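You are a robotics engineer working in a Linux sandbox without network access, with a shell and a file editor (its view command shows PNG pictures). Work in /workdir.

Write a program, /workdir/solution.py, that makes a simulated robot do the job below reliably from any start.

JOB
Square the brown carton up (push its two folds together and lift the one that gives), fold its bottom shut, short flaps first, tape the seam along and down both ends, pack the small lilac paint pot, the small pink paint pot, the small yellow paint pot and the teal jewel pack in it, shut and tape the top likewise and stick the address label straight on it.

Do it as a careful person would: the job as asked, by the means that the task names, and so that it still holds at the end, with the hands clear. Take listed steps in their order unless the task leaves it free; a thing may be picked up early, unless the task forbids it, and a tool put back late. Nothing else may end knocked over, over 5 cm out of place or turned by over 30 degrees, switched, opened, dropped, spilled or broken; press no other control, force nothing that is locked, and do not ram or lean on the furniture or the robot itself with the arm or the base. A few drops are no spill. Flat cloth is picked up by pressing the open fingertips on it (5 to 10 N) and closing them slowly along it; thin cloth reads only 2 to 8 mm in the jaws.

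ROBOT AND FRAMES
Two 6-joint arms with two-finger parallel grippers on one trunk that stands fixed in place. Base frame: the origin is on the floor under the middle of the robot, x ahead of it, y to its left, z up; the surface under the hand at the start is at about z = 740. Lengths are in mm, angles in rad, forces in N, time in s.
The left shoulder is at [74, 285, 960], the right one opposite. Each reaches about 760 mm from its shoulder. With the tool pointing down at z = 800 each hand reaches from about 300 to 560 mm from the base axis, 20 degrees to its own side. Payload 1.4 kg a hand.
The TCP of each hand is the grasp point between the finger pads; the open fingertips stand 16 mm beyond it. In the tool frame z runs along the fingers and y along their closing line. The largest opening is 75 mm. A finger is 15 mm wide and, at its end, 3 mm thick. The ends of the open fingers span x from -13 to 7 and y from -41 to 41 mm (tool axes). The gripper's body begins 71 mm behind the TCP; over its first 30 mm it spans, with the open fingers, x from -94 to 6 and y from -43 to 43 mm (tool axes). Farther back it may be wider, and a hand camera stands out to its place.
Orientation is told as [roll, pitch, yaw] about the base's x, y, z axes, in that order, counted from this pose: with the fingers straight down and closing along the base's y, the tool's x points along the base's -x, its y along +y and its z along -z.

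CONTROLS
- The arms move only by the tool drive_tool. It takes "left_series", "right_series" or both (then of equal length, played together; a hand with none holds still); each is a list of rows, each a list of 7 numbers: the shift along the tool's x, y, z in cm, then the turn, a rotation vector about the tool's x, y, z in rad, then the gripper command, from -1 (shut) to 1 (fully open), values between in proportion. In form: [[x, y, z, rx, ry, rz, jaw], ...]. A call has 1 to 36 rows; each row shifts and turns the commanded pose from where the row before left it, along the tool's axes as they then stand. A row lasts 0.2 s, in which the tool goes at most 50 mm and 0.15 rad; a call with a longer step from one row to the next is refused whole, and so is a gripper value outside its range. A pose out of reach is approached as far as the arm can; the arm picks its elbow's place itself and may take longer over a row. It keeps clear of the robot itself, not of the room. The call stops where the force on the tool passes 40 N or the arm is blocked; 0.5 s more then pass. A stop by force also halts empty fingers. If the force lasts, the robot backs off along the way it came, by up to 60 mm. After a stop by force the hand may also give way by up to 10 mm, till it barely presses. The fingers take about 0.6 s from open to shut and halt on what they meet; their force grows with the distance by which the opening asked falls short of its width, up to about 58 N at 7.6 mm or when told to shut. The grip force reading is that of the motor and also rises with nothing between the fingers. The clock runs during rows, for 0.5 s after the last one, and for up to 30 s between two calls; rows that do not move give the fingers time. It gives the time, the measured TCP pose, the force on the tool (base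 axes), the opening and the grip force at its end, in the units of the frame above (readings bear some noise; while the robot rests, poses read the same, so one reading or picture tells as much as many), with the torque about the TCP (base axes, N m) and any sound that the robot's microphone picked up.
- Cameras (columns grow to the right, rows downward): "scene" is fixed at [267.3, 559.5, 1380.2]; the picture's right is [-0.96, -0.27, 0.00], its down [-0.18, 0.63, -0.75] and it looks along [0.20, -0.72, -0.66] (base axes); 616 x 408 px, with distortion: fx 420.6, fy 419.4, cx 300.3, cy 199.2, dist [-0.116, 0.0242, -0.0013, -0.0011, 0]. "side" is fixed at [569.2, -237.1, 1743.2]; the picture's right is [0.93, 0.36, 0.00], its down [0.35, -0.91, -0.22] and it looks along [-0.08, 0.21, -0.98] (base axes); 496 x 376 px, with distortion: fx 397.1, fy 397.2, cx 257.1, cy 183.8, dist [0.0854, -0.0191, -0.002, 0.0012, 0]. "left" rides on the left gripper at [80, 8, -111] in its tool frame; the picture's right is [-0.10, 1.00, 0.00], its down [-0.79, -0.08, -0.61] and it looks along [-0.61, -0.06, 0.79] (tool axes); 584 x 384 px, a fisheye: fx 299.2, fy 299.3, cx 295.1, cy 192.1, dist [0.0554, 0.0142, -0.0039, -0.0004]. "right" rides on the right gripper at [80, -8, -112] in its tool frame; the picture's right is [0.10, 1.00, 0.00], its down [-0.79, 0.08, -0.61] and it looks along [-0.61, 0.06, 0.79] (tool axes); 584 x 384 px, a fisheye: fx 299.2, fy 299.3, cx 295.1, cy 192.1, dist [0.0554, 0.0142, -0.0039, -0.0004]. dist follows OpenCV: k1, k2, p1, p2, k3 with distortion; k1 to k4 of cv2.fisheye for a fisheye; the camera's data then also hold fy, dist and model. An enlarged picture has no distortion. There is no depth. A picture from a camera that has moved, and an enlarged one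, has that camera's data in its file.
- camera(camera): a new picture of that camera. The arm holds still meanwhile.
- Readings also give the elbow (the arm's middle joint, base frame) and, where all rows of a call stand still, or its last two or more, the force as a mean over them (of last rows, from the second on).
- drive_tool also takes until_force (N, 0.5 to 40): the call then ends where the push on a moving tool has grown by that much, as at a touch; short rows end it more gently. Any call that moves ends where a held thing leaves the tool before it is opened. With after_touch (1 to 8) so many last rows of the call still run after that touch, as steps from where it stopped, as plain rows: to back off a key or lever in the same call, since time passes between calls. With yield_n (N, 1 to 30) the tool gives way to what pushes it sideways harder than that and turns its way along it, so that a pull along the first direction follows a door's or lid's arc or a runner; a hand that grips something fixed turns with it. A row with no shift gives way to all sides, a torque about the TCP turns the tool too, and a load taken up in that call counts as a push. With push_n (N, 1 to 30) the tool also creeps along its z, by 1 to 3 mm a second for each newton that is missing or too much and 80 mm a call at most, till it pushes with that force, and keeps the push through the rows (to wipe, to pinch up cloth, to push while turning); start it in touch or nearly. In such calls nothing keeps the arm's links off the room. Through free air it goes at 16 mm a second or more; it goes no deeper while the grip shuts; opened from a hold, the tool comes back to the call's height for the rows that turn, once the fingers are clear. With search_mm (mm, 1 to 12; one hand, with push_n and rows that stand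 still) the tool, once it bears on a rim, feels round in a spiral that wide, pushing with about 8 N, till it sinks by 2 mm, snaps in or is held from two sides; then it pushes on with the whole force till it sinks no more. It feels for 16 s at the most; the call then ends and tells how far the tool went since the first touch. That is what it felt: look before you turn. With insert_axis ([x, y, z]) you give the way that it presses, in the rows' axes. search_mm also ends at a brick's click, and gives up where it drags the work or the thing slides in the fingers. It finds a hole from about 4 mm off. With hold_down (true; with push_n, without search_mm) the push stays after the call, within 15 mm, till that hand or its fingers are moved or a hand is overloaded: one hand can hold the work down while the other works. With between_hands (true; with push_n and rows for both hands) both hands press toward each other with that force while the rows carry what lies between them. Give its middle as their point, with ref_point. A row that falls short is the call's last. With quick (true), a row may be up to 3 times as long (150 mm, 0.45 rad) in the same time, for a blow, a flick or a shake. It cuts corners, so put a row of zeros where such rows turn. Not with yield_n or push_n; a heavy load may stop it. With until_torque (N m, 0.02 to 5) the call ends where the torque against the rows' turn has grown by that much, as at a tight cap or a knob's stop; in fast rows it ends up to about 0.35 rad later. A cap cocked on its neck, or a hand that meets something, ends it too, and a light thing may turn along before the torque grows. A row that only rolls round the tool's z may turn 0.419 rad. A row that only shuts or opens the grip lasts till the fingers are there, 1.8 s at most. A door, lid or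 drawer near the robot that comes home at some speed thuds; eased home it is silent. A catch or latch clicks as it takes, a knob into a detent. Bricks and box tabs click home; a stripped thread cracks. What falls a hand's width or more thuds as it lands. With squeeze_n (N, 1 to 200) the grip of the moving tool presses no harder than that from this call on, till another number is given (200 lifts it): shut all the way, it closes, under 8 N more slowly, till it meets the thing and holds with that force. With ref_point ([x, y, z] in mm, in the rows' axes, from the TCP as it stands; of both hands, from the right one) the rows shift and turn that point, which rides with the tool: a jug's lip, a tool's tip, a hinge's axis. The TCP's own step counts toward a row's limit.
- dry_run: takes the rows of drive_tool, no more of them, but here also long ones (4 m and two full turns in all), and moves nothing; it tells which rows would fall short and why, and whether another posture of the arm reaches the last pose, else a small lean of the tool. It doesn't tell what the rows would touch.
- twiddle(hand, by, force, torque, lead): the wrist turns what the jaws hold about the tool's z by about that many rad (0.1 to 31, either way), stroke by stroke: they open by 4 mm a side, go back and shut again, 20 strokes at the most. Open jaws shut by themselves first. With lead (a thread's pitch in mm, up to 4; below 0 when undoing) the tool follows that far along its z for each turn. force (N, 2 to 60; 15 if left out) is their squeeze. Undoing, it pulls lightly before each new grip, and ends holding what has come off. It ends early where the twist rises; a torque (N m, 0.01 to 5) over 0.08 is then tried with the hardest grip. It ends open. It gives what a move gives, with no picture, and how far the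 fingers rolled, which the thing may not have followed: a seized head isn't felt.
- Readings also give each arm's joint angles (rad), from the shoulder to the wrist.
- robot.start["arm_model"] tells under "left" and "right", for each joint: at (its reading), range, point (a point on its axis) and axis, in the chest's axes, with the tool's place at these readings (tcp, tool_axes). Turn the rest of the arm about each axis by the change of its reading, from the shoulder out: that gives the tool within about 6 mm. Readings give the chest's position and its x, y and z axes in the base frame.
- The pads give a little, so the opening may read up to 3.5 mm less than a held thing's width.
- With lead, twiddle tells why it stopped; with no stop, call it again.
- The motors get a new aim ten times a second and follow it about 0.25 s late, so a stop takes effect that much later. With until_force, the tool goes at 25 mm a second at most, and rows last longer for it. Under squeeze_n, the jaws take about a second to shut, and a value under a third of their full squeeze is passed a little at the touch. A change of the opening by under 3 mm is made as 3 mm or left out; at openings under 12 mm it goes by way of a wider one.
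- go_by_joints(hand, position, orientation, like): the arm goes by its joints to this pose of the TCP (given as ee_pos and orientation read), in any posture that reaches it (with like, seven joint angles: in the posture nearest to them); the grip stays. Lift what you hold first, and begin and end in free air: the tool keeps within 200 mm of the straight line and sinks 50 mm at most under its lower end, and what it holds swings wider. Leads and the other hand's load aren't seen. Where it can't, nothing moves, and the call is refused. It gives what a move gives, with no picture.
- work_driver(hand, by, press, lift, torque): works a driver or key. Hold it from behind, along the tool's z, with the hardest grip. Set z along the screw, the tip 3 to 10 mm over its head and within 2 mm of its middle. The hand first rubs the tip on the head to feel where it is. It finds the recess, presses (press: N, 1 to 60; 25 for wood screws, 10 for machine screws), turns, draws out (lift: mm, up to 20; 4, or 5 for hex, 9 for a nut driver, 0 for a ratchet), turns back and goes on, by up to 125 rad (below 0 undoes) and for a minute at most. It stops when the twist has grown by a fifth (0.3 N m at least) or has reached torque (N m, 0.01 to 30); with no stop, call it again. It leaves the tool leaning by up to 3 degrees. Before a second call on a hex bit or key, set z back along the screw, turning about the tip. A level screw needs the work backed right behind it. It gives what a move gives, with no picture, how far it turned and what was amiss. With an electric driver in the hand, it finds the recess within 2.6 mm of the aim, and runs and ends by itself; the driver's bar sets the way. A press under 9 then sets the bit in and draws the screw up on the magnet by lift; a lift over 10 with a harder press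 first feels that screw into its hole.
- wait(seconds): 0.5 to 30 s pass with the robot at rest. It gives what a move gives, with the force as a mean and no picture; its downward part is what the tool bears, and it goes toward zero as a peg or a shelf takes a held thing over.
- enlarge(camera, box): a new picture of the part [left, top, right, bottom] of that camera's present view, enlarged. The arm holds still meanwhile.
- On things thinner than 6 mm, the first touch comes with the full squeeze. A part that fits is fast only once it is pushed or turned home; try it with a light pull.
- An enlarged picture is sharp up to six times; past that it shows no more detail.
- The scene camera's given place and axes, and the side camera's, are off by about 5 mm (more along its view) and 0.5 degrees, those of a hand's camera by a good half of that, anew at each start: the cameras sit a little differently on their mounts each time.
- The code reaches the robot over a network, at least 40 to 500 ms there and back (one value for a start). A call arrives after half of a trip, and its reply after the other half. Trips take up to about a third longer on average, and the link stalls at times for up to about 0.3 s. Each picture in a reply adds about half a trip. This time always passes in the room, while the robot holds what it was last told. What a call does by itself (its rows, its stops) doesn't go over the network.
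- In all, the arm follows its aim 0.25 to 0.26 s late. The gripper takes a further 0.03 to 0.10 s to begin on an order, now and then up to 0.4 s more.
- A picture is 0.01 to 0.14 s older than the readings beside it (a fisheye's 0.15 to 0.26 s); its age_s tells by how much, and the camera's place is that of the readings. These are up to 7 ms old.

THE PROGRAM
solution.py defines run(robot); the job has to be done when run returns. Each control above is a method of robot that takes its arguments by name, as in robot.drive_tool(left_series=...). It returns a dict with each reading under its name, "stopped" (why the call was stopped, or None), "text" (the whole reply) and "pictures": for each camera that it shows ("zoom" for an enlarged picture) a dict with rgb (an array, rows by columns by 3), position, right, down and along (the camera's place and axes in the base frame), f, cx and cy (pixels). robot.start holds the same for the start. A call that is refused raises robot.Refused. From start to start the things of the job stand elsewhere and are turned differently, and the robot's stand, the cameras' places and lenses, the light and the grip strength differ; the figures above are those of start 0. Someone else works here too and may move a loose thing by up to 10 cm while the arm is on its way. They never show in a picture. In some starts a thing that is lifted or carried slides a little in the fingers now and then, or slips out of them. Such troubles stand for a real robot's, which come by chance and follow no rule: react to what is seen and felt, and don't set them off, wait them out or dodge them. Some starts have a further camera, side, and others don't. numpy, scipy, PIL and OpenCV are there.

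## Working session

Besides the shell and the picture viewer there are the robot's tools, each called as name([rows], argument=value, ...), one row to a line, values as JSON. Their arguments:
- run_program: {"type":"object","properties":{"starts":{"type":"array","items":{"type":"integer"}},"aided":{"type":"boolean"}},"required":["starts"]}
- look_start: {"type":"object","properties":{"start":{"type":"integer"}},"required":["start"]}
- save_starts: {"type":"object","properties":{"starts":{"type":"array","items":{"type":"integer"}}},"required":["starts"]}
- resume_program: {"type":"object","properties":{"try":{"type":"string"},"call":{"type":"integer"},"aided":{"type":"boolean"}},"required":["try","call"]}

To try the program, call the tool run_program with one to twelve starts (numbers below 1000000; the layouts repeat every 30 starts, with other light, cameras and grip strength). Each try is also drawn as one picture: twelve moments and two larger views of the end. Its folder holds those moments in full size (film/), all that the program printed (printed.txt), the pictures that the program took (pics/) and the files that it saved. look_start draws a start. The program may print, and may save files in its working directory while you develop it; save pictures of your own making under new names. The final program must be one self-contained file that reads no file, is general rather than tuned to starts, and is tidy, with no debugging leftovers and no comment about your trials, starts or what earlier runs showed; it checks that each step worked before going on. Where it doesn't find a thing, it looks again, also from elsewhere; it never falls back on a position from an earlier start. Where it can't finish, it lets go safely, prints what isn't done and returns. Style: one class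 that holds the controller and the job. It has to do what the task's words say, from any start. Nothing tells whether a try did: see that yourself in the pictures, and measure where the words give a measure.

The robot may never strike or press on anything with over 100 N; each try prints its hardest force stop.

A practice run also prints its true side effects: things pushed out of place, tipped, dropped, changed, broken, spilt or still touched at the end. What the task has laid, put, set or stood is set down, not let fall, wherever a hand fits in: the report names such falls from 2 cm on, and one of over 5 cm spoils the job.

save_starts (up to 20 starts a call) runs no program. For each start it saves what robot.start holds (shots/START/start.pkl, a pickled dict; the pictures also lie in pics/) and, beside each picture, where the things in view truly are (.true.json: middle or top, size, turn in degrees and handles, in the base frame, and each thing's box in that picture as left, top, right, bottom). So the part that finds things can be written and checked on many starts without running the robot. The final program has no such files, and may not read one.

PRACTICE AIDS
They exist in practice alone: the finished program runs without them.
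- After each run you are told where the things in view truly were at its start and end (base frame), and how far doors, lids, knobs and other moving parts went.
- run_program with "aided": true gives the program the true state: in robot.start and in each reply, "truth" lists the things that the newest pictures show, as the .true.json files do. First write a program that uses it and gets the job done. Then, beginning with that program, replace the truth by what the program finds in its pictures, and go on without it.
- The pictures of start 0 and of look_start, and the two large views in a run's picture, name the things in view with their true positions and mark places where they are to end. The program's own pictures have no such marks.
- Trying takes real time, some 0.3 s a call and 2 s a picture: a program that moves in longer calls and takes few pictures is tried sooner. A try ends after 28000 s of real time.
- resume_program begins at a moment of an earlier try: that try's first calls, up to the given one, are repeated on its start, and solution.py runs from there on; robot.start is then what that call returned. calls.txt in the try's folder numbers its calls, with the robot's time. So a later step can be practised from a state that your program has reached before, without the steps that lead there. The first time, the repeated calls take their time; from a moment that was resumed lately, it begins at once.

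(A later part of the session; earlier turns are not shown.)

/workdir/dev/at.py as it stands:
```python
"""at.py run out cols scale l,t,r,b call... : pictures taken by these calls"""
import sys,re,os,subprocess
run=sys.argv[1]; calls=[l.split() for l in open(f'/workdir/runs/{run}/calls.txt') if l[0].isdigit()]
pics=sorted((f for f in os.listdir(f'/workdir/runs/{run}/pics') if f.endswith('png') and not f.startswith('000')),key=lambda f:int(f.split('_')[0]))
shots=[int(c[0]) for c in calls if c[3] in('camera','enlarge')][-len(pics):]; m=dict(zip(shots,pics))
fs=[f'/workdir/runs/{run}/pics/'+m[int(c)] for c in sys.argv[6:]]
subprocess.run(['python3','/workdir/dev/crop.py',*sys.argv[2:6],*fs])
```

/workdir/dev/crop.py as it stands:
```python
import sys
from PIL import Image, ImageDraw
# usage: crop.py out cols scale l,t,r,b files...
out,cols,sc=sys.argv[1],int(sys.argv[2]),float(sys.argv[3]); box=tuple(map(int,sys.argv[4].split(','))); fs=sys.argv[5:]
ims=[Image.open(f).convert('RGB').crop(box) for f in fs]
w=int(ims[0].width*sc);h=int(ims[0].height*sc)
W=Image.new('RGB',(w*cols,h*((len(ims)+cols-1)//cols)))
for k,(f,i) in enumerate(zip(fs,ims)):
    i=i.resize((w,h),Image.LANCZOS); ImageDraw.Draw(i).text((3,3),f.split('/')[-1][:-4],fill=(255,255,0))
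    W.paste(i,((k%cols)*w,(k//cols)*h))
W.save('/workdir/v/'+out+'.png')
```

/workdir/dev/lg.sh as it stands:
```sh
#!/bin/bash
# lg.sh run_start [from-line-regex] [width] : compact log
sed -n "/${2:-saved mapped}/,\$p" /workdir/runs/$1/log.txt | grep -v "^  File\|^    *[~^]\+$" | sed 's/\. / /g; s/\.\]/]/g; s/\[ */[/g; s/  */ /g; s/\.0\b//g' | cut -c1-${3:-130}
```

```bash
cd /workdir; cat src/h_erect.py src/i_fold.py
```

```text
    # ------------------------------------------------------------ from the flat blank to a standing carton

    def slide_blank(self, station):
        """Press a fingertip of each hand on the blank, the right one folding it flat if need be, and draw it to its place."""
        def sliding(hand, x, azimuth, tilt):
            way = touch((x, 15, 750), aim(azimuth, tilt), -UP)
            ways = towed(way._replace(force=-4 * UP), self.places['blank'], station, 2.5)
            rises = [self.far_fold(a)[0] - self.far_fold(2)[0] for a in np.arange(self.places['blank'].shape[0], 12, -12)]
            down = [shifted(way, rise, force=-4 * UP) if hand == 'right' else shifted(way, (rise[2] + 20) * UP) for rise in rises]
            top = (down + [way])[0]._replace(force=STILL)
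            return ([shifted(top, 60 * UP)], [shifted(top, 14 * UP)], down + [way._replace(force=-4 * UP)], ways,
                    [shifted(ways[-1], 10 * UP, force=STILL), shifted(ways[-1], 60 * UP, force=STILL)])

        place, task = self.places['blank'], {}
        for h, xs in zip(HANDS, ((60, 20), (-190, -150))):
            ahead = bearing((place.at + station.at) / 2 - BASE[h]) - (place.yaw + station.yaw) / 2 + 15 * SIDE[h]
            task[h] = sliding, [(x, ahead + d, tilt) for tilt in (15, 30, 45, 58) for x in xs for d in (0, -25, 25)]
        plan = self.approach('blank', task)
        self.follow(plan, 1, hold=1)
        self.follow(plan, 2, step=6, hold=1)
        self.follow(plan, 3, step=10, swing=.05, hold=1)
        self.follow(plan, 4, step=15)
        self.note('blank', station._replace(shape=(2,)))
        self.inspect('blank')

    @staticmethod
    def far_fold(opening):
        """The fold that rises as the blank opens, and the push toward the other fold that keeps it rising."""
        fold = vec(SLACK - LENGTH / 2, 0, TABLE + BOARD) + WIDTH * heading(180 - opening)[[0, 2, 1]]
        return fold, unit(vec(SLACK + LENGTH / 2, 0, TABLE) - fold) * np.interp(opening, (8, 15, 25, 35, 50, 108), (22, 18, 13, 9, 6.5, 5))

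    def stopping(self, openings, azimuth, tilt):
        """The left fingertip, leaning away on the table, stops the lower layer at the near fold."""
        def stop(opening, push):
            R = lean(azimuth, -np.interp(opening, (50, 108), (32, 50)), tilt)
            return touch((SLACK + LENGTH / 2 + 5, 0, TABLE + 1.5), R, -UP, (-push, 0, -2 - .07 * push))

        way, last = (stop(a, 0)._replace(force=STILL) for a in (2, openings[-1]))
        return ([shifted(way, vec(8, 0, 60))], [shifted(way, vec(1, 0, 14))], [stop(2, 0), stop(2, 0), stop(2, 4)],
                [stop(a, self.far_fold(a)[1][0]) for a in openings],
                [last, shifted(last, vec(12, 0, 20)), shifted(last, vec(50, 0, 65))])

    def breaking(self, hand, azimuth, tilt):
        """The shut right fingers overhang the far fold, lift it and push till the layers part."""
        def wedge(opening, push):
            R = lean(azimuth, -6 - .1 * opening, tilt)
            return Way(self.far_fold(opening)[0] + BOARD * UP - R @ vec(1.5, 5.5, 4), R, 0, vec(push))

        rising = (9, 10, 15, 25, 35, 50, 65)
        if hand == 'left':
            legs = self.stopping((2, *rising), azimuth, tilt)
            first = legs[3][0]
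            legs[3][:2] = [first._replace(force=first.force * share) for share in (.4, self.effort)]
            legs[4][:0] = [legs[3][-1]._replace(force=legs[3][-1].force * share) for share in (.7, .5)]
            return legs
        way = wedge(2, STILL)
        return ([shifted(way, vec(-22, 0, 60))], [shifted(way, vec(-20, 0, 14))],
                [shifted(way, vec(-18, 0, 1)), wedge(2, (1, 0, -1)), wedge(2, (5, 0, -1))],
                [wedge(9, self.far_fold(9)[1] * .4)] + [wedge(a, self.far_fold(a)[1] * (self.effort if a == 9 else 1)) for a in rising],
                [wedge(48, (2, 0, -1)), wedge(36, STILL), shifted(wedge(30, STILL), vec(-20, 0, 15)), shifted(wedge(30, STILL), vec(-30, 0, 60))])

    def squaring(self, hand, azimuth, tilt):
        """The open right fingers straddle the far fold and take it over, beyond square."""
        R, now = lean(azimuth, 22, tilt), self.places['blank'].shape[0]

        def cradle(opening, force=STILL):
            fold = self.far_fold(opening)[0] + BOARD * UP
            return touch(fold + vec(-BOARD + 19 / math.tan(deg(max(opening, 90))), 0, -19) + 25 * R[:, 1], R, -UP, force, 50)

        now = now if now > 12 else 25
        openings = np.linspace(now + 6, 108, 7)
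        if hand == 'left':
            return self.stopping(openings, azimuth, tilt)
        way, square = cradle(now), cradle(90)
        return ([shifted(way, vec(-24, 0, 60))], [shifted(way, vec(-22, 0, 20))],
                [shifted(way, vec(-20, 0, 3)), cradle(now, (1, 0, -1)), cradle(now, (4, 0, -1))],
                [cradle(a, self.far_fold(a)[1] - 2 * UP) for a in openings], [cradle(108, (1, 0, -11))] * 3,
                [cradle(a, (1.5, 0, -push)) for a, push in ((118, 10), (126, 9), (131, 8))],
                [cradle(a, (0, 0, -2)) for a in (122, 108, 95)] + [shifted(square, vec(x, 0, z)) for x, z in ((-10, 6), (-45, 12), (-75, 50))])

    def open_blank(self, task, expected):
        """Push the blank's folds together; returns the angle at which it stays."""
        plan = self.approach('blank', task)
        self.follow(plan, 1, step=15)
        self.settle(*HANDS)
        self.follow(plan, 2, step=5, hold=1)
        self.follow(plan, 3, step=6)
        self.follow(plan, 4, step=12)
        if len(plan['right']) > 5:
            self.note('blank', self.places['blank']._replace(shape=(108,)))
            self.stand_by('left')
            self.follow(plan, 5, ['right'], step=6)
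            for _ in range(2):
                self.call('wait', seconds=30)
            self.follow(plan, 6, ['right'], step=8)
        self.note('blank', self.places['blank']._replace(shape=(expected,)))
        return self.inspect('blank').shape[0]

    def tipping(self, hand, azimuth, tilt):
        """Pinched near its bottom flaps and lifted, the tube swings down onto its top flaps."""
        side, opening = SIDE[hand], max(self.places['blank'].shape[0], 80)
        R, inward = lean(azimuth, -42 * side, tilt), vec(-side, 0, 0)

        def pinch(y, z, gap=0, force=4.6 * self.effort):
            return touch((side * (113.5 + gap) - 25 / math.tan(deg(opening)), y, z), R, inward, force * inward)

        rising = (37, 800), (37, 840), (37, 880), (37, 900), (15, 903), (-10, 904), (-35, 901)
        return ([pinch(37, 860, 55, 0)], [pinch(37, 772, 22, 0), pinch(37, 768, 12, 0)], [pinch(37, 768)],
                [pinch(*point) for point in rising], [pinch(-35, 901, 0, 0), pinch(-35, 905, 45, 0)])

    def tip_up(self, task):
        """Stand the tube up; False if it is still lying."""
        plan = self.approach('blank', task)
        self.follow(plan, 1, step=15)
        self.settle(*HANDS)
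        self.follow(plan, 2, step=4, hold=2)
        self.follow(plan, 3, step=9, hold=2)
        self.follow(plan, 4, step=12)
        lying = self.places['blank']
        standing = Place(lying.at + turn('z', lying.yaw) @ vec(-2, -85, 0), lying.yaw, (RIM['bottom'], 180 - lying.shape[0], 0, 0, 0, 0))
        return self.tell_apart({'blank': lying, 'carton': standing}) == 'carton'

    def erect(self):
        """Square the blank up and stand it on its top flaps."""
        def gripping(hand, azimuth, tilt):
            R, out = lean(azimuth, -42 * SIDE[hand], tilt), vec(SIDE[hand], 0, 0)
            return out @ R[:, 0] < -.17 and beside(R, out)

        def crept(hand, *style):
            return [[shifted(way, vec(12 * (hand == 'left'), 0, 0)) for way in leg] for leg in self.squaring(hand, *style)]

        stops = [(-90 + d, tilt) for tilt in (5, 20, 30) for d in (0, -20, 20)]
        pinches = [(-90 + d, tilt) for tilt in (20, 30, 10, 0, 40, -10) for d in (0, -6, 6, -12, 12, -19, 19)]
        breaking = {'left': (self.breaking, stops), 'right': (self.breaking, [(-90, tilt) for tilt in (12, 22, 32, 42)])}
        squaring = {'left': (self.squaring, stops), 'right': (self.squaring, [(-90, tilt) for tilt in (15, 25, 35, 45, 5)])}
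        tipping = {h: (self.tipping, [style for style in pinches if gripping(h, *style)]) for h in HANDS}
        ideal = Place(vec(*WORK, 0) + vec(0, 10 + 2 * self.table.yaw, 0), 95 + self.table.yaw / 2)
        feet = np.c_[np.vstack([lattice((-95, 95), (-105, 105)), [(-170, 0)]]), np.zeros(5)]
        tasks = [breaking, {h: (crept, styles) for h, (_, styles) in squaring.items()}, tipping]
        for k in range(9):
            if 'carton' in self.places:
                return
            opening = self.places['blank'].shape[0]
            to_do = [tipping] if opening > 76 else [squaring, tipping]
            if opening < 13 or self.rehearse('blank', self.places['blank'], to_do)[0] < max(-4 * k, -14):
                self.position('blank', self.slide_blank, ideal, range(-24, 25, 8), tasks, feet)
                if k == 0:
                    self.gather()
            opening = self.places['blank'].shape[0]
            if opening > 76:
                done = self.tip_up(tipping)
            else:
                done = self.open_blank(*((breaking, 25) if opening < 13 else (squaring, 85))) > 13
            self.effort = 1.1 if done else min(self.effort + .15, 1.4)
        raise Trouble('the carton does not square up')

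    # ------------------------------------------------------------ moving the carton and folding its flaps

    @staticmethod
    def pinches(out, ahead):
        """Tool axes for a fingertip on a wall that faces out, the handiest first. Its back edge would slip."""
        styles = itertools.product(range(-90, 91, 10), (0, 25, -25, 40, -40, 50, -50, 65, -65), range(-15, 91, 15))
        styles = sorted(styles, key=lambda style: abs(style[0]) + abs(style[1]) + abs(style[2] - 30))
        return [R for swing, sideways, tilt in styles for R in [lean(ahead + swing, sideways, tilt)] if out @ R[:, 0] < -.08 and beside(R, out)]

    def sliding(self, hand, end, out, R):
        now = self.places['carton']
        way = touch(out * (113.5, 78.5, 0) + UP * min(now.shape[0] - 28, 840), R, -out, -4.5 * out)
        ways, away = towed(way, now, end, .4 + .2 * len(self.packed)), turn('z', end.yaw - now.yaw) @ out
        return ([shifted(way, 45 * out + 15 * UP, force=STILL)], [shifted(way, 12 * out, force=STILL)], [way], ways,
                [shifted(ways[-1], gap * away, force=STILL) for gap in (0, 40)])

    def stage(self, station):
        """How far toward a place the carton can be slid with one pinch, and the task of doing so."""
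        now, best, least = self.places['carton'], None, -15
        for share in vec(1, .8, .65, .5, .35, .2) * min(1, 60 / abs(station.yaw - now.yaw + 1e-6)):
            end = now._replace(at=now.at + (station.at - now.at) * share, yaw=now.yaw + (station.yaw - now.yaw) * share)
            yaw = (now.yaw + end.yaw) / 2
            for wall in sorted(range(-180, 181, 90), key=lambda wall: abs(wall + yaw - 90))[:2]:
                task = {h: (self.sliding, [(end, out, R) for R in self.pinches(out, bearing((now.at + end.at) / 2 - BASE[h]) - yaw)])
                        for h in HANDS for out in [SIDE[h] * heading(wall)]}
                value = self.rehearse('carton', now, [task], GOODS, least + 3)[0]
                if value > least + 3:
                    best, least = (share, end, task), value
                if least > 6:
                    return best
        if best is None:
            raise Trouble('the hands cannot get at the carton')
        return best

    def bring(self, station):
        """Pinch the carton between a fingertip of each hand and slide it to its place, in stages if need be."""
        for _ in range(5):
            share, end, task = self.stage(station)
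            self.clear_for('carton', task)
            plan = self.approach('carton', task)
            self.follow(plan, 1, step=15)
            self.settle(*HANDS, tries=1)
            self.follow(plan, 2, step=4, hold=2)
            self.follow(plan, 3, step=9, swing=.05, hold=2)
            self.follow(plan, 4, step=12)
            self.note('carton', end)
            self.locate('carton')
            if share == 1:
                return

    def usual(self, at, yaw):
        """A place for the carton, moved to the right where the table leaves the tape gun little room."""
        return Place(vec(*at, 0) - vec(0, .35, 0) * max(145 - self.inset(vec(400, 300, 0)), 0), yaw)

    def set_up(self, yaw, swings, tasks, at=WORK, overhang=15, sweep=0):
        """Have the carton stand where some tasks can be done."""
        feet = np.c_[lattice((overhang - 114, 114 - overhang), (overhang - 79, 79 - overhang)), np.zeros(4)]
        self.position('carton', self.bring, self.usual(at, yaw), swings, tasks, feet, sweep)

    def expect(self, short, long):
        place = self.places['carton']
        self.note('carton', place._replace(shape=(*place.shape[:2], long, short, long, short)))

    def read_flaps(self, *angles):
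        """See at which of some angles each long flap stands."""
        views, place = self.pictures_of(self.middle('carton')), self.places['carton']
        starts = [place._replace(shape=(*place.shape[:2], right, 90, left, 90)) for right in angles for left in angles]
        self.note('carton', max((fit(views, standing_carton, start, (6, *KINDS['carton'].spread)) for start in starts),
                                key=lambda place: place.match))

    def tucking(self, hand, swing):
        """A fingertip takes a short flap over and on down, so that it springs back no higher than level."""
        side, rim = SIDE[hand], self.places['carton'].shape[0]

        def push(angle, force=0, gap=0, tilt=86):
            out, on = hinged(vec(-side, 0, 0), angle)
            R = aim(90 + 90 * side + swing * np.interp(angle, (20, 70), (1, .3)),
                    np.interp(angle, (0, 35, 90, 120, 150), (tilt, 55, 50, 32, 15)))
            return touch(vec(111.8 * side, 0, rim - 4) + 60 * out - (2 + gap) * on, R, on, force * on)

        return ([shifted(push(0, gap=40), 15 * UP)], [push(0, gap=10)],
                [push(a, min(5, 2 + a / 8)) for a in (0, 18, 35, 55, 75, 90, 105, 120, 135, 150)],
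                [push(a) for a in (135, 120, 105, 90, 60)] + [shifted(push(0, gap=25, tilt=50), 30 * UP)])

    def fold_shorts(self):
        task = {h: (self.tucking, [(swing * SIDE[h],) for swing in (12, 18, 24)]) for h in HANDS}
        self.set_up(90, (0, -5, 5, -10, 10, 15), [task])
        for _ in range(3):
            plan = self.approach('carton', task)
            self.follow(plan, 1, step=15)
            self.settle(*HANDS, tries=1)
            self.follow(plan, 2, step=8, hold=10)
            behind = max((self.goal[h].p - self.pose(h)[0]) @ unit(plan[h][2][-1].force) for h in HANDS)
            self.follow(plan, 3, step=14)
            self.expect(90, 0)
            self.locate('carton')
            if behind < 8:
                return
        raise Trouble('the short flaps do not go down')

    def edging(self, hand, azimuth, tilt):
        """Level fingers bear on a long flap's edge and draw it over."""
        side, rim = SIDE[hand], self.places['carton'].shape[0]

        def edge(angle):
            out, on = hinged(vec(0, -side, 0), angle)
            R = aim(azimuth, np.interp(angle, (0, 50, 90), (tilt, min(tilt, 86), 78)))
            point = vec(15 * side, 77 * side, rim) + FLAP * out - on * 1.7 * min(angle / 30, 1)
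            return Way(point - R @ vec(7, 0, 3), R, 0, on * 7.5 * min(1, angle / 8) - out * np.interp(angle, (0, 20, 70), (11, 9, 0)))

        first, last = edge(0), edge(90)
        return ([shifted(first, 48 * UP, force=STILL)], [shifted(first, 9 * UP, force=STILL)], [first],
                [edge(a) for a in (8, 16, 26, 38, 50, 62, 76, 90)],
                [shifted(last, shift, force=STILL) for shift in (20 * UP, 75 * UP, vec(0, 70 * side, 95))])

    def fold_longs(self, later, sweep):
        """Crease both long flaps shut together; they spring back about half way."""
        task = {h: (self.edging, [(azimuth, tilt) for tilt in (92, 86) for azimuth in azimuths])
                for h, azimuths in zip(HANDS, ((-90, -78, -102, -66), (66, 59, 53)))}
        self.set_up(28, range(-12, 19, 6), [task, *later], sweep=sweep)
        for _ in range(2):
            plan = self.approach('carton', task)
            self.follow(plan, 1, step=15, hold=1)
            self.settle(*HANDS)
            self.follow(plan, 2, hold=1)
            self.follow(plan, 3, step=6, hold=10)
            self.follow(plan, 4, step=14)
            self.read_flaps(47, 5)
            if min(self.inspect('carton').shape[2::2]) > 30:
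                return
        raise Trouble('the long flaps do not fold')
```

```bash
cd /workdir; dev/lg.sh 093_start21 'saved square' 150 | sed '/TROUBLE/q' | grep -v ' T: *$' | awk '/leg/{print; next} /T:/{ if($0!=p) print; p=$0; next} {print}' | cut -c1-130 | tail -42
```

```text
#239 T: lb=92 rb=95 ([408, 50, 911], -139) 90
#245 saw carton (400 49 41°) [917 93 -4 89 -3 92] m0.81 err [-8.1 -0.9] 0.4°
#245 T: lb=92 rb=95 ([408, 50, 911], -139) 90
#246 leg 1 l err [-3 0 -4] F [-1 2 1] w0 r err [-6 -1 -5] F [8 1 0] w0 
#247 T: lb=92 rb=95 ([408, 50, 911], -139) 90
#249 leg 2 l err [2 1 0] F [-7 8 2] w0 r err [1 -4 -3] F [9 -4 -0] w0 
#250 T: lb=92 rb=95 ([410, 49, 911], -139) 90
#251 leg 3 l err [8 5 0] F [-7 5 1] w0 r err [-3 -5 -4] F [8 -4 0] w0 
#252 T: lb=92 rb=95 ([409, 49, 911], -156) 90
#253 leg 4 l err [1 2 -2] F [3 -2 -2] w0 r err [-1 1 2] F [-6 -0 1] w0 
#254 T: lb=92 rb=95 ([409, 49, 911], -155) 90
#258 saw carton (401 47 25°) [917 93 -4 90 -5 92] m0.83 err [-7.8 -1.8] 0.3°
#258 T: lb=92 rb=95 ([409, 49, 911], -155) 90
#258 t511 >>> choose_station carton (400 20 28°) 50 100
 station (401 47 25°) stay
#262 saw carton (401 47 25°) [917 92 -5 90 -3 92] m0.86 err [-8.2 -2 ] -0.2°
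#262 T: lb=92 rb=95 ([409, 49, 911], -155) 90
#263 leg 1 l err [-1 2 -5] F [0 -1 3] w0 r err [-3 0 -1] F [1 1 3] w0 
#264 T: lb=92 rb=95 ([409, 49, 911], -155) 90
#267 leg 2 l err [-2 1 2] F [0 0 13] w0 r err [-1 1 2] F [1 -0 14] w0 
#268 T: bb=-1 fb=-1 lb=92 rb=95 ([409, 49, 911], -155) 90
#269 leg 3 l err [7 1 32] F [-9 11 17] w0 r err [10 -6 32] F [-5 -14 16] w0 
#270 T: bb=65 fb=65 lb=92 rb=95 bt=6 ft=-4 ([419, 46, 911], -157) 90
#271 leg 4 l err [2 3 1] F [4 -2 1] w0 r err [3 1 -3] F [-2 1 -2] w0 
#272 T: bb=37 fb=37 lb=92 rb=95 bt=1 ([419, 45, 911], -158) 90
#276 t545 >>> inspect carton
#282 saw carton (411 44 22°) [917 92 36 89 16 91] m0.84 err [-8.3 -0.8] -0.1°
#282 T: bb=37 fb=37 lb=92 rb=95 ([419, 45, 911], -158) 90
#286 saw carton (411 44 22°) [917 92 34 89 16 91] m0.90 err [-7.9 -0.5] 0.4°
#286 T: bb=37 fb=37 lb=92 rb=95 bt=1 ([419, 45, 911], -158) 90
#287 leg 1 l err [-0 0 -5] F [1 0 2] w0 r err [-2 -1 -0] F [2 1 2] w0 
#288 T: bb=37 fb=37 lb=92 rb=95 bt=1 ([419, 45, 911], -158) 90
#291 leg 2 l err [-19 1 -55] F [-0 -0 2] w0 r err [-15 -3 -49] F [0 -0 3] w0 
#292 T: bb=37 fb=37 lb=92 rb=95 ([419, 45, 911], -158) 90
#293 leg 3 l err [8 8 16] F [-8 11 13] w0 r err [0 -12 -9] F [-5 -9 10] w0 
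#294 T: bb=90 fb=43 lb=92 rb=98 ft=-2 ([452, -19, 911], 178) 90
#295 leg 4 l err [5 1 1] F [4 -2 1] w0 r err [3 -1 -3] F [-2 2 -3] w0 
#296 T: bb=51 fb=29 lb=92 rb=95 ([442, -6, 911], 156) 90
#300 t586 >>> inspect carton
#306 saw carton (440 -8 -24°) [917 88 15 90 29 90] m0.77 err [-2 -1.6] -0.2°
#306 T: bb=51 fb=29 lb=92 rb=95 ([442, -6, 911], 156) 90
!! TROUBLE shut and tape the bottom Trouble('the long flaps do not fold') [('close', 2133), ('fold_longs', 1839)]
```

```bash
cd /workdir; cat src/j_tape.py
```

```text
    # ------------------------------------------------------------ the tape gun
    # It lies with its handle toward the robot, but tapes only when held with the hand turned half round.
    # So it is first swung round on the table, to a rest where the hand can take it either way.

    @staticmethod
    def gripping(hand, azimuth, tilt):
        way = Way(HANDLE + vec(min(tilt, 0) * 1.5, 0, 0), aim(azimuth, tilt), 55, STILL)
        return [shifted(way, 75 * UP)], [shifted(way, 35 * UP)], [way]

    def hold_gun(self, p, R):
        """Note the left hand's pose in the frame of the gun that it holds."""
        self.gun_grip = p, R
        self.load['left'] = 4.3, (vec(-127, 33, 765) - p) @ R
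        self.contact['left'] = (ROLLER - p) @ R
        self.cargo['left'] = gun_cargo(p, R)

    def holds_gun(self):
        """Whether the left hand still has it; if not, the hand makes way and the gun is looked for."""
        if 18 < self.width('left') < 27:
            return True
        self.drop_gun(self.gun_under_hand())
        self.inspect('tape gun', ['left'])
        return False

    def gun_under_hand(self):
        (p, R), (grip, axes) = self.pose('left'), self.gun_grip
        yaw = bearing(R @ axes[0])
        return Place((p - turn('z', yaw) @ grip) * (1, 1, 0), yaw)

    def drop_gun(self, place):
        self.load['left'], self.cargo['left'], self.contact['left'] = None, None, 10 * UP
        self.gun_grip = GUN_GRIP
        self.move(left=Way(force=STILL), hold=1)
        self.grip('left', 55)
        self.note('tape gun', place)
        self.move(left=shifted(self.goal['left'], 75 * UP), step=15)

    def grasp_gun(self, recipe, styles):
        """Take the gun by its handle and lift it a little; False if it does not come."""
        plan = self.approach('tape gun', {'left': (recipe, styles)})
        self.follow(plan, 1, step=15)
        self.settle('left')
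        self.follow(plan, 2, step=6)
        self.settle('left', tries=1)
        self.grip('left', 0, squeeze_n=200)
        place, (p, R) = self.forget('tape gun'), self.pose('left')
        G, planned = turn('z', place.yaw), plan['left'][2][0]
        self.hold_gun(((p - place.at) @ G) * (1, 0, 1) + HANDLE * (0, 1, 0), G.T @ planned.R)
        if 18 < self.width('left') < 27:
            self.move(left=shifted(self.goal['left'], 22 * UP), step=6, hold=2)
        return self.holds_gun()

    def lay_gun(self, place):
        way = carried(place, [Way(*self.gun_grip, 0, STILL)])[0]
        if norm(self.goal['left'].p - way.p) > 30:
            self.travel(left=shifted(way, 60 * UP))
        if self.holds_gun():
            self.move(left=[shifted(way, 22 * UP), shifted(way, 4 * UP)], step=8)
            self.settle('left', tries=1)
            self.goal['left'] = way
            self.drop_gun(place)

    def swing_gun(self, station):
        def carrying(hand, *style):
            legs = self.gripping(hand, *style)
            return (*legs, towed(legs[2][0], self.places['tape gun'], station))

        start = self.places['tape gun']
        if self.grasp_gun(carrying, [(0, tilt) for tilt in GUN_TILTS]):
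            way = Way(self.gun_grip[0] + 22 * UP, self.gun_grip[1], 0, STILL)
            ways = carried(start, towed(way, start, station))
            for part in (ways[1:3], ways[3:]):
                self.move(left=part, step=14, swing=.07)
                if not self.holds_gun():
                    return
            self.lay_gun(station)
            self.locate('tape gun', ['left'])

    def fetch_gun(self):
        """Take the gun with the hand turned half round."""
        either = [{'left': (self.gripping, styles)} for styles in ([(180, 6)], [(0, tilt) for tilt in GUN_TILTS])]
        feet = vec([(-230, 33, 0), (-105, 90, 0), (-105, 20, 0), (-45, 20, 0)])
        yaw = 70 + self.table.yaw / 3
        ideal = Place(vec(310, 290 + self.table.yaw, 0) - turn('z', yaw) @ HANDLE * (1, 1, 0), yaw)
        for _ in range(4):
            self.position('tape gun', self.swing_gun, ideal, range(-24, 17, 8), either, feet)
            self.gun_rest = self.places['tape gun']
            if self.grasp_gun(self.gripping, [(180, 6)]):
                return
        raise Trouble('the tape gun does not come up')

    def return_gun(self):
        """Put the gun back as it lay at first."""
        for _ in range(4):
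            now = self.inspect('tape gun', ['left'])
            if norm(now.at - self.gun_home.at) < 20 and abs(now.yaw - self.gun_home.yaw) < 8:
                return
            self.swing_gun(self.gun_home)
        raise Trouble('the tape gun is not back in its place')

    def feel_gun(self):
        """Measure how the gun sits in the hand; the scene camera has the last word on where its roller is."""
        (p, R), (grip, axes) = self.pose('left'), self.gun_grip
        views = [view._replace(at=grip + axes @ R.T @ (view.at - p), R=axes @ R.T @ view.R)
                 for view in map(self.look, ('left', 'scene'))]
        place = max((fit(views, held_gun, Place(STILL, 0, (pitch, 0)), (4, .5, 3, 3), 8) for pitch in (0, -8, 8, 16, 24)),
                    key=lambda place: place.match - .004 * abs(place.shape[0]))
        place = fit(views, held_gun, place, (3, .5, 3, 3), 6)
        if place.match > .3:
            place = fit(views[1:], held_gun, place, (1, .7, 3, 3), 8)
            swung = turn('z', place.yaw) @ turn('y', place.shape[0])
            origin = place.at + turn('z', place.yaw) @ (HANDLE + place.shape[1] * UP) - swung @ HANDLE
            self.hold_gun((grip - origin) @ swung, swung.T @ axes)

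    # ------------------------------------------------------------ taping
    # The tape sticks only where the roller presses on the seam. It is heard to rip off the roll as it is laid,
    # and to snap where the strip parts.

    def roller(self, x, z, tilt, ahead=0, down=0):
        """The way that has the roller's middle at x along the seam and z above it, the gun leaning ahead by the tilt."""
        grip, axes = self.gun_grip
        G = turn('y', tilt) @ vec([0, -1, 0], [0, 0, 1], [-1, 0, 0])
        middle = vec(x, 0, self.places['carton'].shape[0] + 1.7 + z)
        return Way(middle + G @ (grip - ROLLER), G @ axes, 0, vec(ahead, 0, -down))

    def rolling(self, hand, drift=0):
        """The gun's start and its farthest poses; the drift allows for the carton's giving way to the right."""
        stops = ((-160, 75, 0), (-150, 21, 20), (-143, -50, 18), (-126, -50, 9), (-104, 12, 12), (100, 12, 46), (134, 6, 56),
                 (125, -66, 58), (132, -60, 25), (154, -60, 30), (154, 50, 30))
        cargo = gun_cargo(*self.gun_grip)
        first, *rest = (shifted(self.roller(*stop), vec(0, -drift, 0), cargo=cargo) for stop in stops)
        return [shifted(first, vec(0, 35, 0))], rest

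    def barring(self, hand, azimuth):
        """The shut right fingers lie across both long flaps: first ahead of the roller, then behind it."""
        top = self.places['carton'].shape[0] + 1.7

        def bar(x, angle, force=0, lift=0, back=0):
            R = aim(azimuth, np.interp(angle, (45, 90), (78, 86)))
            across = np.interp(angle, (45, 90), (37, 25)) / math.sin(deg(azimuth)) - back
            point = vec(x, 0, top + FLAP * math.cos(deg(angle)) + lift) + across * heading(azimuth)
            return Way(point - R @ vec(7, 0, 16), R, 0, -force * UP)

        def leave(x):
            return [bar(x, 90), bar(x, 90, lift=20), bar(x, 90, lift=45, back=90)]

        return ([bar(48, 45, lift=55)], [bar(48, 45, lift=18)], [bar(48, a, np.interp(a, (45, 90), (3, 18))) for a in (45, 58, 68, 78, 90)],
                leave(48), [bar(-30, 90, lift=45, back=90), bar(-30, 90, lift=22), bar(-30, 90, 18)], leave(-30))

    def taping(self, drift=10):
        return {'left': (self.rolling, [(drift,)]), 'right': (self.barring, [(73,), (68,), (64,), (81,)])}

    def roller_at(self):
        """Where the roller is: along the seam, to its left and above it."""
        p, R = self.pose('left')
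        return (p + R @ self.contact['left'] - self.seam.at) @ turn('z', self.seam.yaw) - (self.places['carton'].shape[0] + 1.7) * UP

    def correct_seam(self, shift):
        self.seam = self.seam._replace(at=self.seam.at + turn('z', self.seam.yaw) @ shift)

    def roll(self, *stops, lays=False, step=5, **options):
        """Take the roller through some stops, steering it toward the seam; returns whether it laid tape."""
        rips, self.stop = self.heard.count('rip'), stops[-1]
        ways = [shifted(self.roller(*stop), vec(0, self.steer, 0)) for stop in stops]
        if self.move(left=carried(self.seam, ways), step=step, **options):
            raise Trouble('the tape gun is held up')
        self.steer = np.clip(self.steer - .5 * self.roller_at()[1], -7, 7)
        laid = self.heard.count('rip') > rips
        if lays and (not laid or 'snap' in self.heard):
            raise Trouble('the tape does not stick all along')
        return laid

    def round_edge(self, stops, sense):
        """Take the roller up (1) or down (-1) round an edge of the carton, and see that it gets there."""
        self.roll(*stops, step=6, hold=2)
        x, z, tilt = stops[-1][:3]
        for more in np.arange(1, 8) * .8:
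            if (z - self.roller_at()[2]) * sense < 7:
                return
            self.roll((x, z, tilt, .5 + .7 * more * (sense < 0), -sense * more), hold=2)
        raise Trouble('the roller does not get round the edge')

    def tape_near_end(self, press):
        """Start the tape half way down the near wall, and roll it up and on to the flaps."""
        self.roll((-152, 40, 18), (-150, 21, 20), (-143, -50, 18), step=18)
        self.settle('left')
        self.heard = ''
        taken = self.roll((-131, -50, 12, 1), (-126, -50, 9, press), hold=3)
        if not self.roll((-126, -26, 13, press)) and not taken:
            raise Trouble('the tape does not take')
        self.heard = ''
        for z in range(-20, 11, 5):
            laid, at = self.roll((-126, z, min(20, 24 + z * .4), press)), self.roller_at()
            if at[2] > (-28 if laid else -11):
                break
        if at[0] < -119:
            self.correct_seam(vec(max(at[0] + 125.5, -6), 0, 0))
        self.round_edge([(-127, z, 20, 1), (-125, 14, 18, .5), (-107, 16, 14, .5)], 1)
        self.roll((-105, 12, 12, .5, 4), (-104, 12, 12, .5, 10), (-50, 12, 12, .5, 12), lays=True)

    def tape_top(self):
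        for x, tilt in ((-8, 22), (34, 36), (76, 46)):
            self.roll((x, 12, tilt, .5, 12), step=8, lays=True)

    def tape_far_end(self, press):
        """Roll the tape over the far edge and down the wall, then tip the gun back till its blade cuts."""
        for x in range(92, 130, 4):
            self.roll((x, 12, 46, .5, 9))
            if self.roller_at()[0] > 97:
                break
        self.correct_seam(UP * np.clip(self.roller_at()[2] - 11, -8, 8))
        for z in (-13, -19, -25):
            self.round_edge([(104, 12, 48, .5, 1.5), (118, 13, 52, .5, .5), (135, 6, 56)] * (z == -13) + [(135, z, 58)], -1)
            self.settle('left')
            self.roll((125, z, 58, -press), hold=3)
            if self.roller_at()[0] > 120:
                break
        unbroken, rips = 'snap' not in self.heard, self.heard.count('rip')
        for z in (-36, *range(-52, -81, -4)):
            self.roll((125, z, 58, -press))
            if self.roller_at()[2] < -43:
                break
            unbroken = 'snap' not in self.heard
        if not unbroken or self.roller_at()[2] > -43 or self.heard.count('rip') == rips:
            raise Trouble('the tape does not stick down the far wall')
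        for force in press * vec(1, 1.2, 1.4):
            self.roll(*((x, z + 3, tilt, -force) for x, tilt in ((125, 45), (127, 35), (132, 25))), hold=2)
            if self.heard.endswith('snap'):
                return

    def lift_gun(self):
        x, z, tilt = self.stop[:3]
        out = x + np.sign(x) * 22 * (z < 0)
        stops = (x, z, tilt), (out, z, 20 if x < 0 else 30), (out, 50, 20 if x < 0 else 30)
        self.move(left=carried(self.seam, [self.roller(*stop) for stop in stops]), step=10)

    def tape_seam(self, station, aside, press):
        """One run of the gun, so far to the left of where the seam is seen."""
        self.stand_by('right')
        self.travel(hold=4, left=carried(self.places['carton'], self.rolling('left')[0])[0])
        if not self.holds_gun():
            raise Trouble('the tape gun has slipped out')
        self.feel_gun()
        plan, place = self.approach('carton', self.taping(0)), self.places['carton']
        if norm(place.at - station.at) > 30 or self.follow(plan, 1, ['right'], step=15):
            raise Trouble('the carton does not stand right for taping')
        self.settle('right', tries=1)
        if self.follow(plan, 2, ['right'], step=7, hold=4):
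            self.move(right=plan['right'][1] + plan['right'][0], step=12)
            raise Trouble('the right hand does not get the flaps down')
        self.expect(90, 90)
        self.seam = self.note('carton', self.track(self.pictures_of(self.middle('carton')), 'carton') or self.places['carton'])
        bar, self.steer = self.moved_along(plan, place, self.seam)['right'], 0
        self.correct_seam(vec(0, aside, 0))
        retreat = bar[2][::-1] + bar[1] + bar[0]
        try:
            self.tape_near_end(press)
            self.move(right=bar[3], step=15)
            retreat = bar[3][-1]
            self.tape_top()
            self.move(right=bar[4], step=12, hold=1)
            retreat = bar[5]
            self.tape_far_end(press)
        finally:
            self.lift_gun()
            self.move(right=retreat, step=12)

    def tape(self):
        """Run the gun over the seam until a strip lies on it from end to end."""
        station = self.places['carton']
        for aside, press in ((0, 6.5), (-5, 6.5), (5, 7), (-10, 7), (10, 7)):
            if self.cargo['left'] is None:
                self.set_up(28, range(-12, 19, 6), [self.taping()])
                station = self.places['carton']
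                self.fetch_gun()
            try:
                return self.tape_seam(station, aside, press)
            except Trouble as trouble:
                print(f'Taping once more: {trouble}')
                self.stand_by('right')
                self.read_flaps(47, 90)
            if self.cargo['left'] is not None and norm(self.places['carton'].at - station.at) > 15:
                self.lay_gun(self.gun_rest)
        raise Trouble('the tape does not stick')

    def close(self, later, sweep=0):
        """Fold and tape the end that is up, at a place that also suits the task that follows."""
        rim = round(self.places['carton'].shape[0])
        if max(self.places['carton'].shape[2::2]) < 30:
            self.fold_shorts()
        if min(self.places['carton'].shape[2::2]) < 30:
            self.fold_longs([self.taping(), later], sweep)
        if self.taped != rim:
            self.tape()
            self.taped = rim
        if self.cargo['left'] is not None:
            self.stand_by('right')
            self.lay_gun(self.gun_rest)
        if min(self.inspect('carton').shape[2::2]) < 75:
            self.taped = None
            raise Trouble('the taped flaps have come up again')
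```

```bash
cd /workdir; python3 dev/at.py 093_start21 a 3 2.2 170,40,400,220 268 270 272 >/dev/null; for r in 0 1 4 7 17 21 26; do awk '/>> fold_longs/{f=1} /saved fold_longs/{f=0} f' runs/093_start$r/log.txt | awk '/ bring/{b=1} /stay/{b=0} !b' | grep -A1 -E 'leg 3|saw carton' | grep -E 'leg 3|T:|saw' | sed 's/\. / /g; s/\.\]/]/g; s/\[ */[/g; s/  */ /g; s/(\[.*//; s/ w0//g; s/^#[0-9]* //' | awk -v r=$r '/leg 3/{printf "\n%s %s", r, $0; n=3; next} n>0{printf " | %s", $0; n--}' | cut -c1-250; done
```

```text
0 leg 3 l err [1 2 2] F [-4 4 11] r err [-0 2 4] F [-3 -1 8]  | T: bb=87 fb=90 lb=93 rb=91 bt=6 ft=-5  | saw carton (404 18 25°) [917 93 46 83 49 90] m0.89 err [-6.2 3.2] 0.4° | T: bb=47 fb=50 lb=93 rb=91 
0 leg 3 l err [1 1 3] F [-8 9 14] r err [1 4 4] F [-2 -1 9]  | T: bb=90 rb=89 bt=90 ft=87 lt=94 rt=95  | saw carton (403 18 25°) [843 89 47 90 50 91] m0.89 | T: bb=90 lb=89 bt=50 ft=47 lt=94 rt=87 None 90

1 leg 3 l err [-1 1 2] F [-4 4 10] r err [-1 2 1] F [-3 -1 8]  | T: bb=86 fb=90 lb=94 rb=91 bt=8 ft=-5  | saw carton (407 20 30°) [917 93 48 91 50 88] m0.87 err [-7.3 0.4] -0.1° | T: bb=47 fb=50 lb=94 rb=90 
1 leg 3 l err [-4 5 2] F [-6 9 12] r err [4 1 1] F [-2 -2 9]  | T: bb=90 fb=90 bt=90 ft=88 lt=94 rt=93  | saw carton (399 0 18°) [843 88 50 86 50 90] m0.90 err [-7.4 1 ] 0.4° | T: bb=90 fb=90 bt=50 ft=49 lt=94 rt=91 

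4 leg 3 l err [-0 1 3] F [-5 4 10] r err [-2 1 3] F [-3 -2 9] w1  | T: bb=86 fb=90 lb=92 rb=93 bt=7 ft=-4  | saw carton (404 62 25°) [917 92 46 84 48 90] m0.93 | T: bb=47 fb=50 lb=92 rb=93 bt=1 None 90
4 leg 3 l err [0 2 4] F [-8 7 12] r err [2 0 3] F [-2 -3 9]  | T: bb=90 fb=90 bt=90 ft=87 lt=92 rt=93  | saw carton (437 38 24°) [843 88 47 90 49 90] m0.91 | T: bb=90 lb=89 bt=50 ft=48 lt=87 rt=93 None 90

7 leg 3 l err [3 -0 2] F [-4 6 10] r err [-2 3 3] F [-3 -2 9]  | T: bb=86 fb=90 lb=93 rb=91 bt=9 ft=-4  | saw carton (406 -6 26°) [917 92 47 88 49 90] m0.92 err [-11.2 2.4] 0.5° | T: bb=47 fb=50 lb=93 rb=91 
7 leg 3 l err [2 -0 3] F [-4 8 12] r err [-3 4 4] F [-2 -2 10]  | T: bb=90 fb=90 rb=89 bt=90 ft=86 lt=95 rt=91  | saw carton (405 -7 22°) [843 88 47 88 50 86] m0.95 | T: bb=90 lb=89 rb=89 bt=50 ft=48 lt=95 rt=89 None 90

17 leg 3 l err [2 -2 3] F [-2 1 8] r err [7 0 2] F [-2 -2 8]  | T: bb=90 fb=86 lb=92 rb=94 bt=-2 ft=6  | saw carton (399 8 21°) [917 92 50 84 47 90] m0.86 err [2.8 0.2] 0.5° | T: bb=50 fb=48 lb=92 rb=94 ft=2 
17 leg 3 l err [-1 4 3] F [-6 8 14] r err [4 3 3] F [-2 -2 8]  | T: bb=90 fb=90 rb=89 bt=90 ft=87 lt=95 rt=92 None 90 | saw carton (400 -3 16°) [843 88 49 90 51 90] m0.83 | T: bb=90 lb=89 rb=89 bt=51 ft=48 lt=95 rt=92 None 90

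21 leg 3 l err [7 1 32] F [-9 11 17] r err [10 -6 32] F [-5 -14 16]  | T: bb=65 fb=65 lb=92 rb=95 bt=6 ft=-4  | saw carton (411 44 22°) [917 92 36 89 16 91] m0.84 err [-8.3 -0.8] -0.1° | T: bb=37 fb=37 lb=92 rb=95 
21 leg 3 l err [8 8 16] F [-8 11 13] r err [0 -12 -9] F [-5 -9 10]  | T: bb=90 fb=43 lb=92 rb=98 ft=-2  | saw carton (440 -8 -24°) [917 88 15 90 29 90] m0.77 err [-2 -1.6] -0.2° | T: bb=51 fb=29 lb=92 rb=95 
21 leg 3 l err [3 1 0] F [-1 -1 -2] r err [1 1 -2] F [-0 -0 -3]  | T: bb=40 fb=37 lb=97 rb=95  | saw carton (394 41 97°) [917 90 5 93 8 89] m0.61 err [-3.6 -1.6] 0.2° | T: bb=40 fb=37 lb=97 rb=95 
21 leg 3 l err [10 8 15] F [-7 10 13] r err [4 -14 -10] F [-5 -9 9]  | T: bb=90 fb=42 lb=97 rb=99 ft=-2  | saw carton (431 -1 -20°) [917 87 13 90 28 90] m0.77 err [-1.6 -1.3] 0.3° | T: bb=53 fb=29 lb=96 rb=95 
21 leg 3 l err [13 13 -3] F [-4 6 9] r err [-39 -39 -89] F [-6 -6 1]  | T: bb=52 fb=90 lb=96 rb=95  | saw carton (442 7 -31°) [917 93 41 88 51 90] m0.88 err [-7.5 0.9] -0.1° | T: bb=42 fb=51 lb=96 rb=95 
21 leg 3 l err [1 4 3] F [-7 7 13] r err [-0 4 2] F [-2 -2 10]  | T: bb=90 fb=90 bt=90 ft=88 lt=92 rt=94  | saw carton (401 39 22°) [843 88 49 88 50 85] m0.89 | T: bb=90 lb=89 bt=51 ft=49 lt=92 rt=94 None 90

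26 leg 3 l err [3 -2 4] F [-2 2 9] r err [7 -1 3] F [-3 -2 9]  | T: bb=90 fb=87 lb=91 rb=94 bt=-1 ft=4  | saw carton (397 22 27°) [917 92 49 90 48 90] m0.91 err [-1.9 0.1] 0.5° | T: bb=50 fb=48 lb=88 rb=94 ft=1 
26 leg 3 l err [2 -6 4] F [-2 0 9] r err [11 -3 3] F [-2 -3 10]  | T: bb=89 fb=90 lb=89 bt=87 ft=90 lt=90 rt=94  | saw carton (401 21 33°) [843 88 49 90 48 92] m0.91 | T: bb=89 lb=89 bt=48 ft=50 lt=88 rt=94 None 90
```

View /workdir/v/a.png

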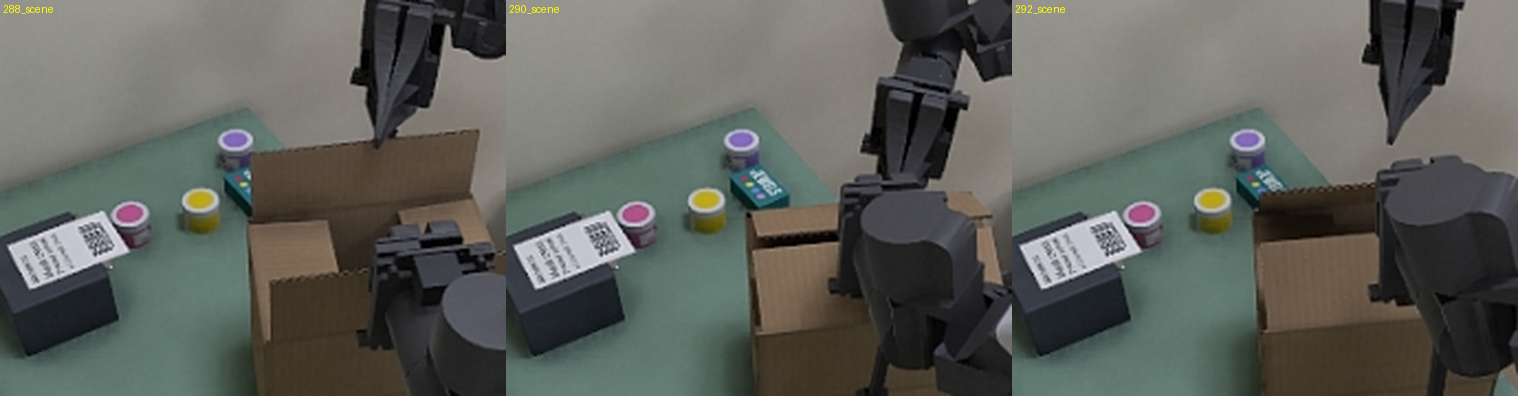

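```bash
cd /workdir; dev/lg.sh 093_start26 'saved find' 150 | sed '/saved square/q' | grep -E 'saw (blank|carton)|>> [a-z]|station|TROUBLE|leg [35]' | grep -v 'choose_station\|inspect' | sed 's/ t[0-9]* >*//; s/err \[[^]]*\] [-0-9.]*°//; s/ w[0-9]*//g' | cut -c1-95 | awk '{k=$2 $3} k=="sawblank" && k==p {next} {p=k; print}' | head -70
```

```text
 station (400 31 87°) 
#30 take lilac pot 0
#47 leg 3 r err [0 -0 -2] F [-0 0 -3] 
#47 set_down
#47 convey lilac pot
#55 leg 3 r err [-1 1 -2] F [-0 -0 -2] 
#55 take jewel pack 0
#72 leg 3 r err [-4 3 -2] F [-1 -0 -3] 
#72 set_down
#72 convey jewel pack
#79 leg 3 r err [-0 0 -2] F [-1 0 -3] 
#85 saw blank (530 59 80°) [1] m0.92 
#88 leg 3 l err [1 1 2] F [6 -1 4] r err [4 1 5] F [6 2 5] 
#95 saw blank (414 39 88°) [1] m0.91 
 station (400 31 87°) 
#101 saw blank (414 42 87°) [2] m0.90 
#104 leg 3 l err [0 6 1] F [5 1 6] r err [3 -0 4] F [5 2 5] 
#111 saw blank (405 33 87°) [1] m0.91 
 station (405 33 87°) stay
#117 saw blank (405 32 87°) [1] m0.87 
#125 leg 3 l err [3 -4 1] F [-2 3 3] r err [-2 7 7] F [-6 -8 5] 
#134 saw blank (406 49 86°) [22] m0.89 
 station (400 31 87°) 
#140 saw blank (405 49 86°) [22] m0.85 
#143 leg 3 l err [-3 9 1] F [-3 8 8] r err [-1 2 4] F [3 4 8] 
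#150 saw blank (409 32 84°) [1] m0.89 
 station (400 31 87°) 
#156 saw blank (410 34 83°) [2] m0.90 
#159 leg 3 l err [-6 1 1] F [5 -2 6] r err [-2 -2 4] F [-6 1 10] 
#166 saw blank (402 33 88°) [1] m0.92 
 station (402 33 88°) stay
#172 saw blank (402 33 88°) [1] m0.88 
#180 leg 3 l err [3 0 1] F [-0 5 4] r err [2 11 7] F [-5 -7 3] 
#189 saw blank (401 49 86°) [22] m0.89 
 station (400 31 87°) 
#195 saw blank (401 48 86°) [22] m0.84 
#198 leg 3 l err [-4 4 2] F [-4 6 8] r err [-1 -3 4] F [4 5 6] 
#205 saw blank (406 33 85°) [1] m0.91 
 station (400 31 87°) 
#211 saw blank (406 34 84°) [1] m0.88 
#214 leg 3 l err [-6 6 1] F [4 -0 6] r err [-2 -2 4] F [-2 2 11] 
#221 saw blank (401 33 88°) [1] m0.91 
 station (401 33 88°) stay
#227 saw blank (400 33 88°) [1] m0.84 
#235 leg 3 l err [1 -1 1] F [-1 4 4] r err [-0 9 6] F [-5 -8 4] 
#244 saw blank (401 50 86°) [21] m0.84 
 station (400 31 87°) 
#250 saw blank (400 51 86°) [22] m0.82 
#253 leg 3 l err [-2 3 1] F [-3 6 6] r err [1 -1 4] F [3 5 7] 
#260 saw blank (411 30 82°) [1] m0.87 
 station (400 31 87°) 
#266 saw blank (410 32 82°) [2] m0.88 
#269 leg 3 l err [-10 5 1] F [5 -1 6] r err [3 -5 4] F [-6 -0 8] 
#276 saw blank (398 35 90°) [1] m0.91 
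 station (398 35 90°) stay
#282 saw blank (399 36 89°) [1] m0.87 
#290 leg 3 l err [2 -0 1] F [-4 5 4] r err [-0 5 6] F [-6 -9 4] 
#299 saw blank (402 49 87°) [21] m0.88 
 station (400 31 87°) 
#305 saw blank (401 49 87°) [21] m0.83 
#308 leg 3 l err [-3 -0 2] F [-3 7 7] r err [0 -1 4] F [2 4 8] 
#315 saw blank (410 30 83°) [1] m0.91 
 station (400 31 87°) 
#321 saw blank (410 32 82°) [2] m0.89 
#324 leg 3 l err [-12 5 1] F [5 -0 5] r err [3 -4 4] F [-6 -1 8] 
#331 saw blank (398 36 90°) [1] m0.90 
 station (398 36 90°) stay
#337 saw blank (397 36 89°) [2] m0.89 
#345 leg 3 l err [5 -1 1] F [-4 5 6] r err [0 6 6] F [-5 -9 5] 
#354 saw blank (400 50 88°) [21] m0.89 
```

```bash
cd /workdir; dev/lg.sh 093_start21 'saved square' 150 | sed '/tape pass failed/q' | tail -22 | cut -c1-110
```

```text
#518 T: bb=88 fb=90 lb=96 rb=95 ([410, 38, 911], -148) 90
#522 roll [-143 -50 18] at [-144 8 -58] lean 18 
#525 roll [-126 -50 9 6.5] at [-127 -2 -54] lean 9 
#526 roll [-126 -26 13 6.5] at [-125 3 -33] lean 13 rip
#527 roll [-126 -20 16 6.5] at [-125 4 -29] lean 16 
#528 roll [-126 -15 18 6.5] at [-124 2 -28] lean 18 
#529 roll [-126 -10 20 6.5] at [-124 1 -22] lean 20 
#530 roll [-126 -5 20 6.5] at [-124 -2 -17] lean 20 rip
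#531 roll [-107 16 14 0.5] at [-98 -9 18] lean 13 
#532 roll [-50 12 12 0.5 12 ] at [-48 -6 13] lean 11 rip, rip
#534 roll [-8 12 22 0.5 12 ] at [2 -3 14] lean 20 rip, rip
#535 roll [34 12 36 0.5 12 ] at [39 -4 14] lean 34 rip
#536 roll [76 12 46 0.5 12 ] at [82 -1 14] lean 44 rip
#538 roll [92 12 46 0.5 9 ] at [95 3 14] lean 45 rip
#539 roll [96 12 46 0.5 9 ] at [96 3 14] lean 46 
#540 roll [100 12 46 0.5 9 ] at [101 1 14] lean 45 
#541 roll [135 -13 58] at [140 1 -12] lean 56 
#544 roll [125 -13 58 -6.5] at [124 1 -16] lean 59 
#545 roll [125 -36 58 -6.5] at [124 0 -28] lean 58 
#546 roll [125 -52 58 -6.5] at [123 0 -42] lean 58 
#547 roll [125 -56 58 -6.5] at [123 -1 -47] lean 58 
!! tape pass failed: the tape does not stick down the far wall
```

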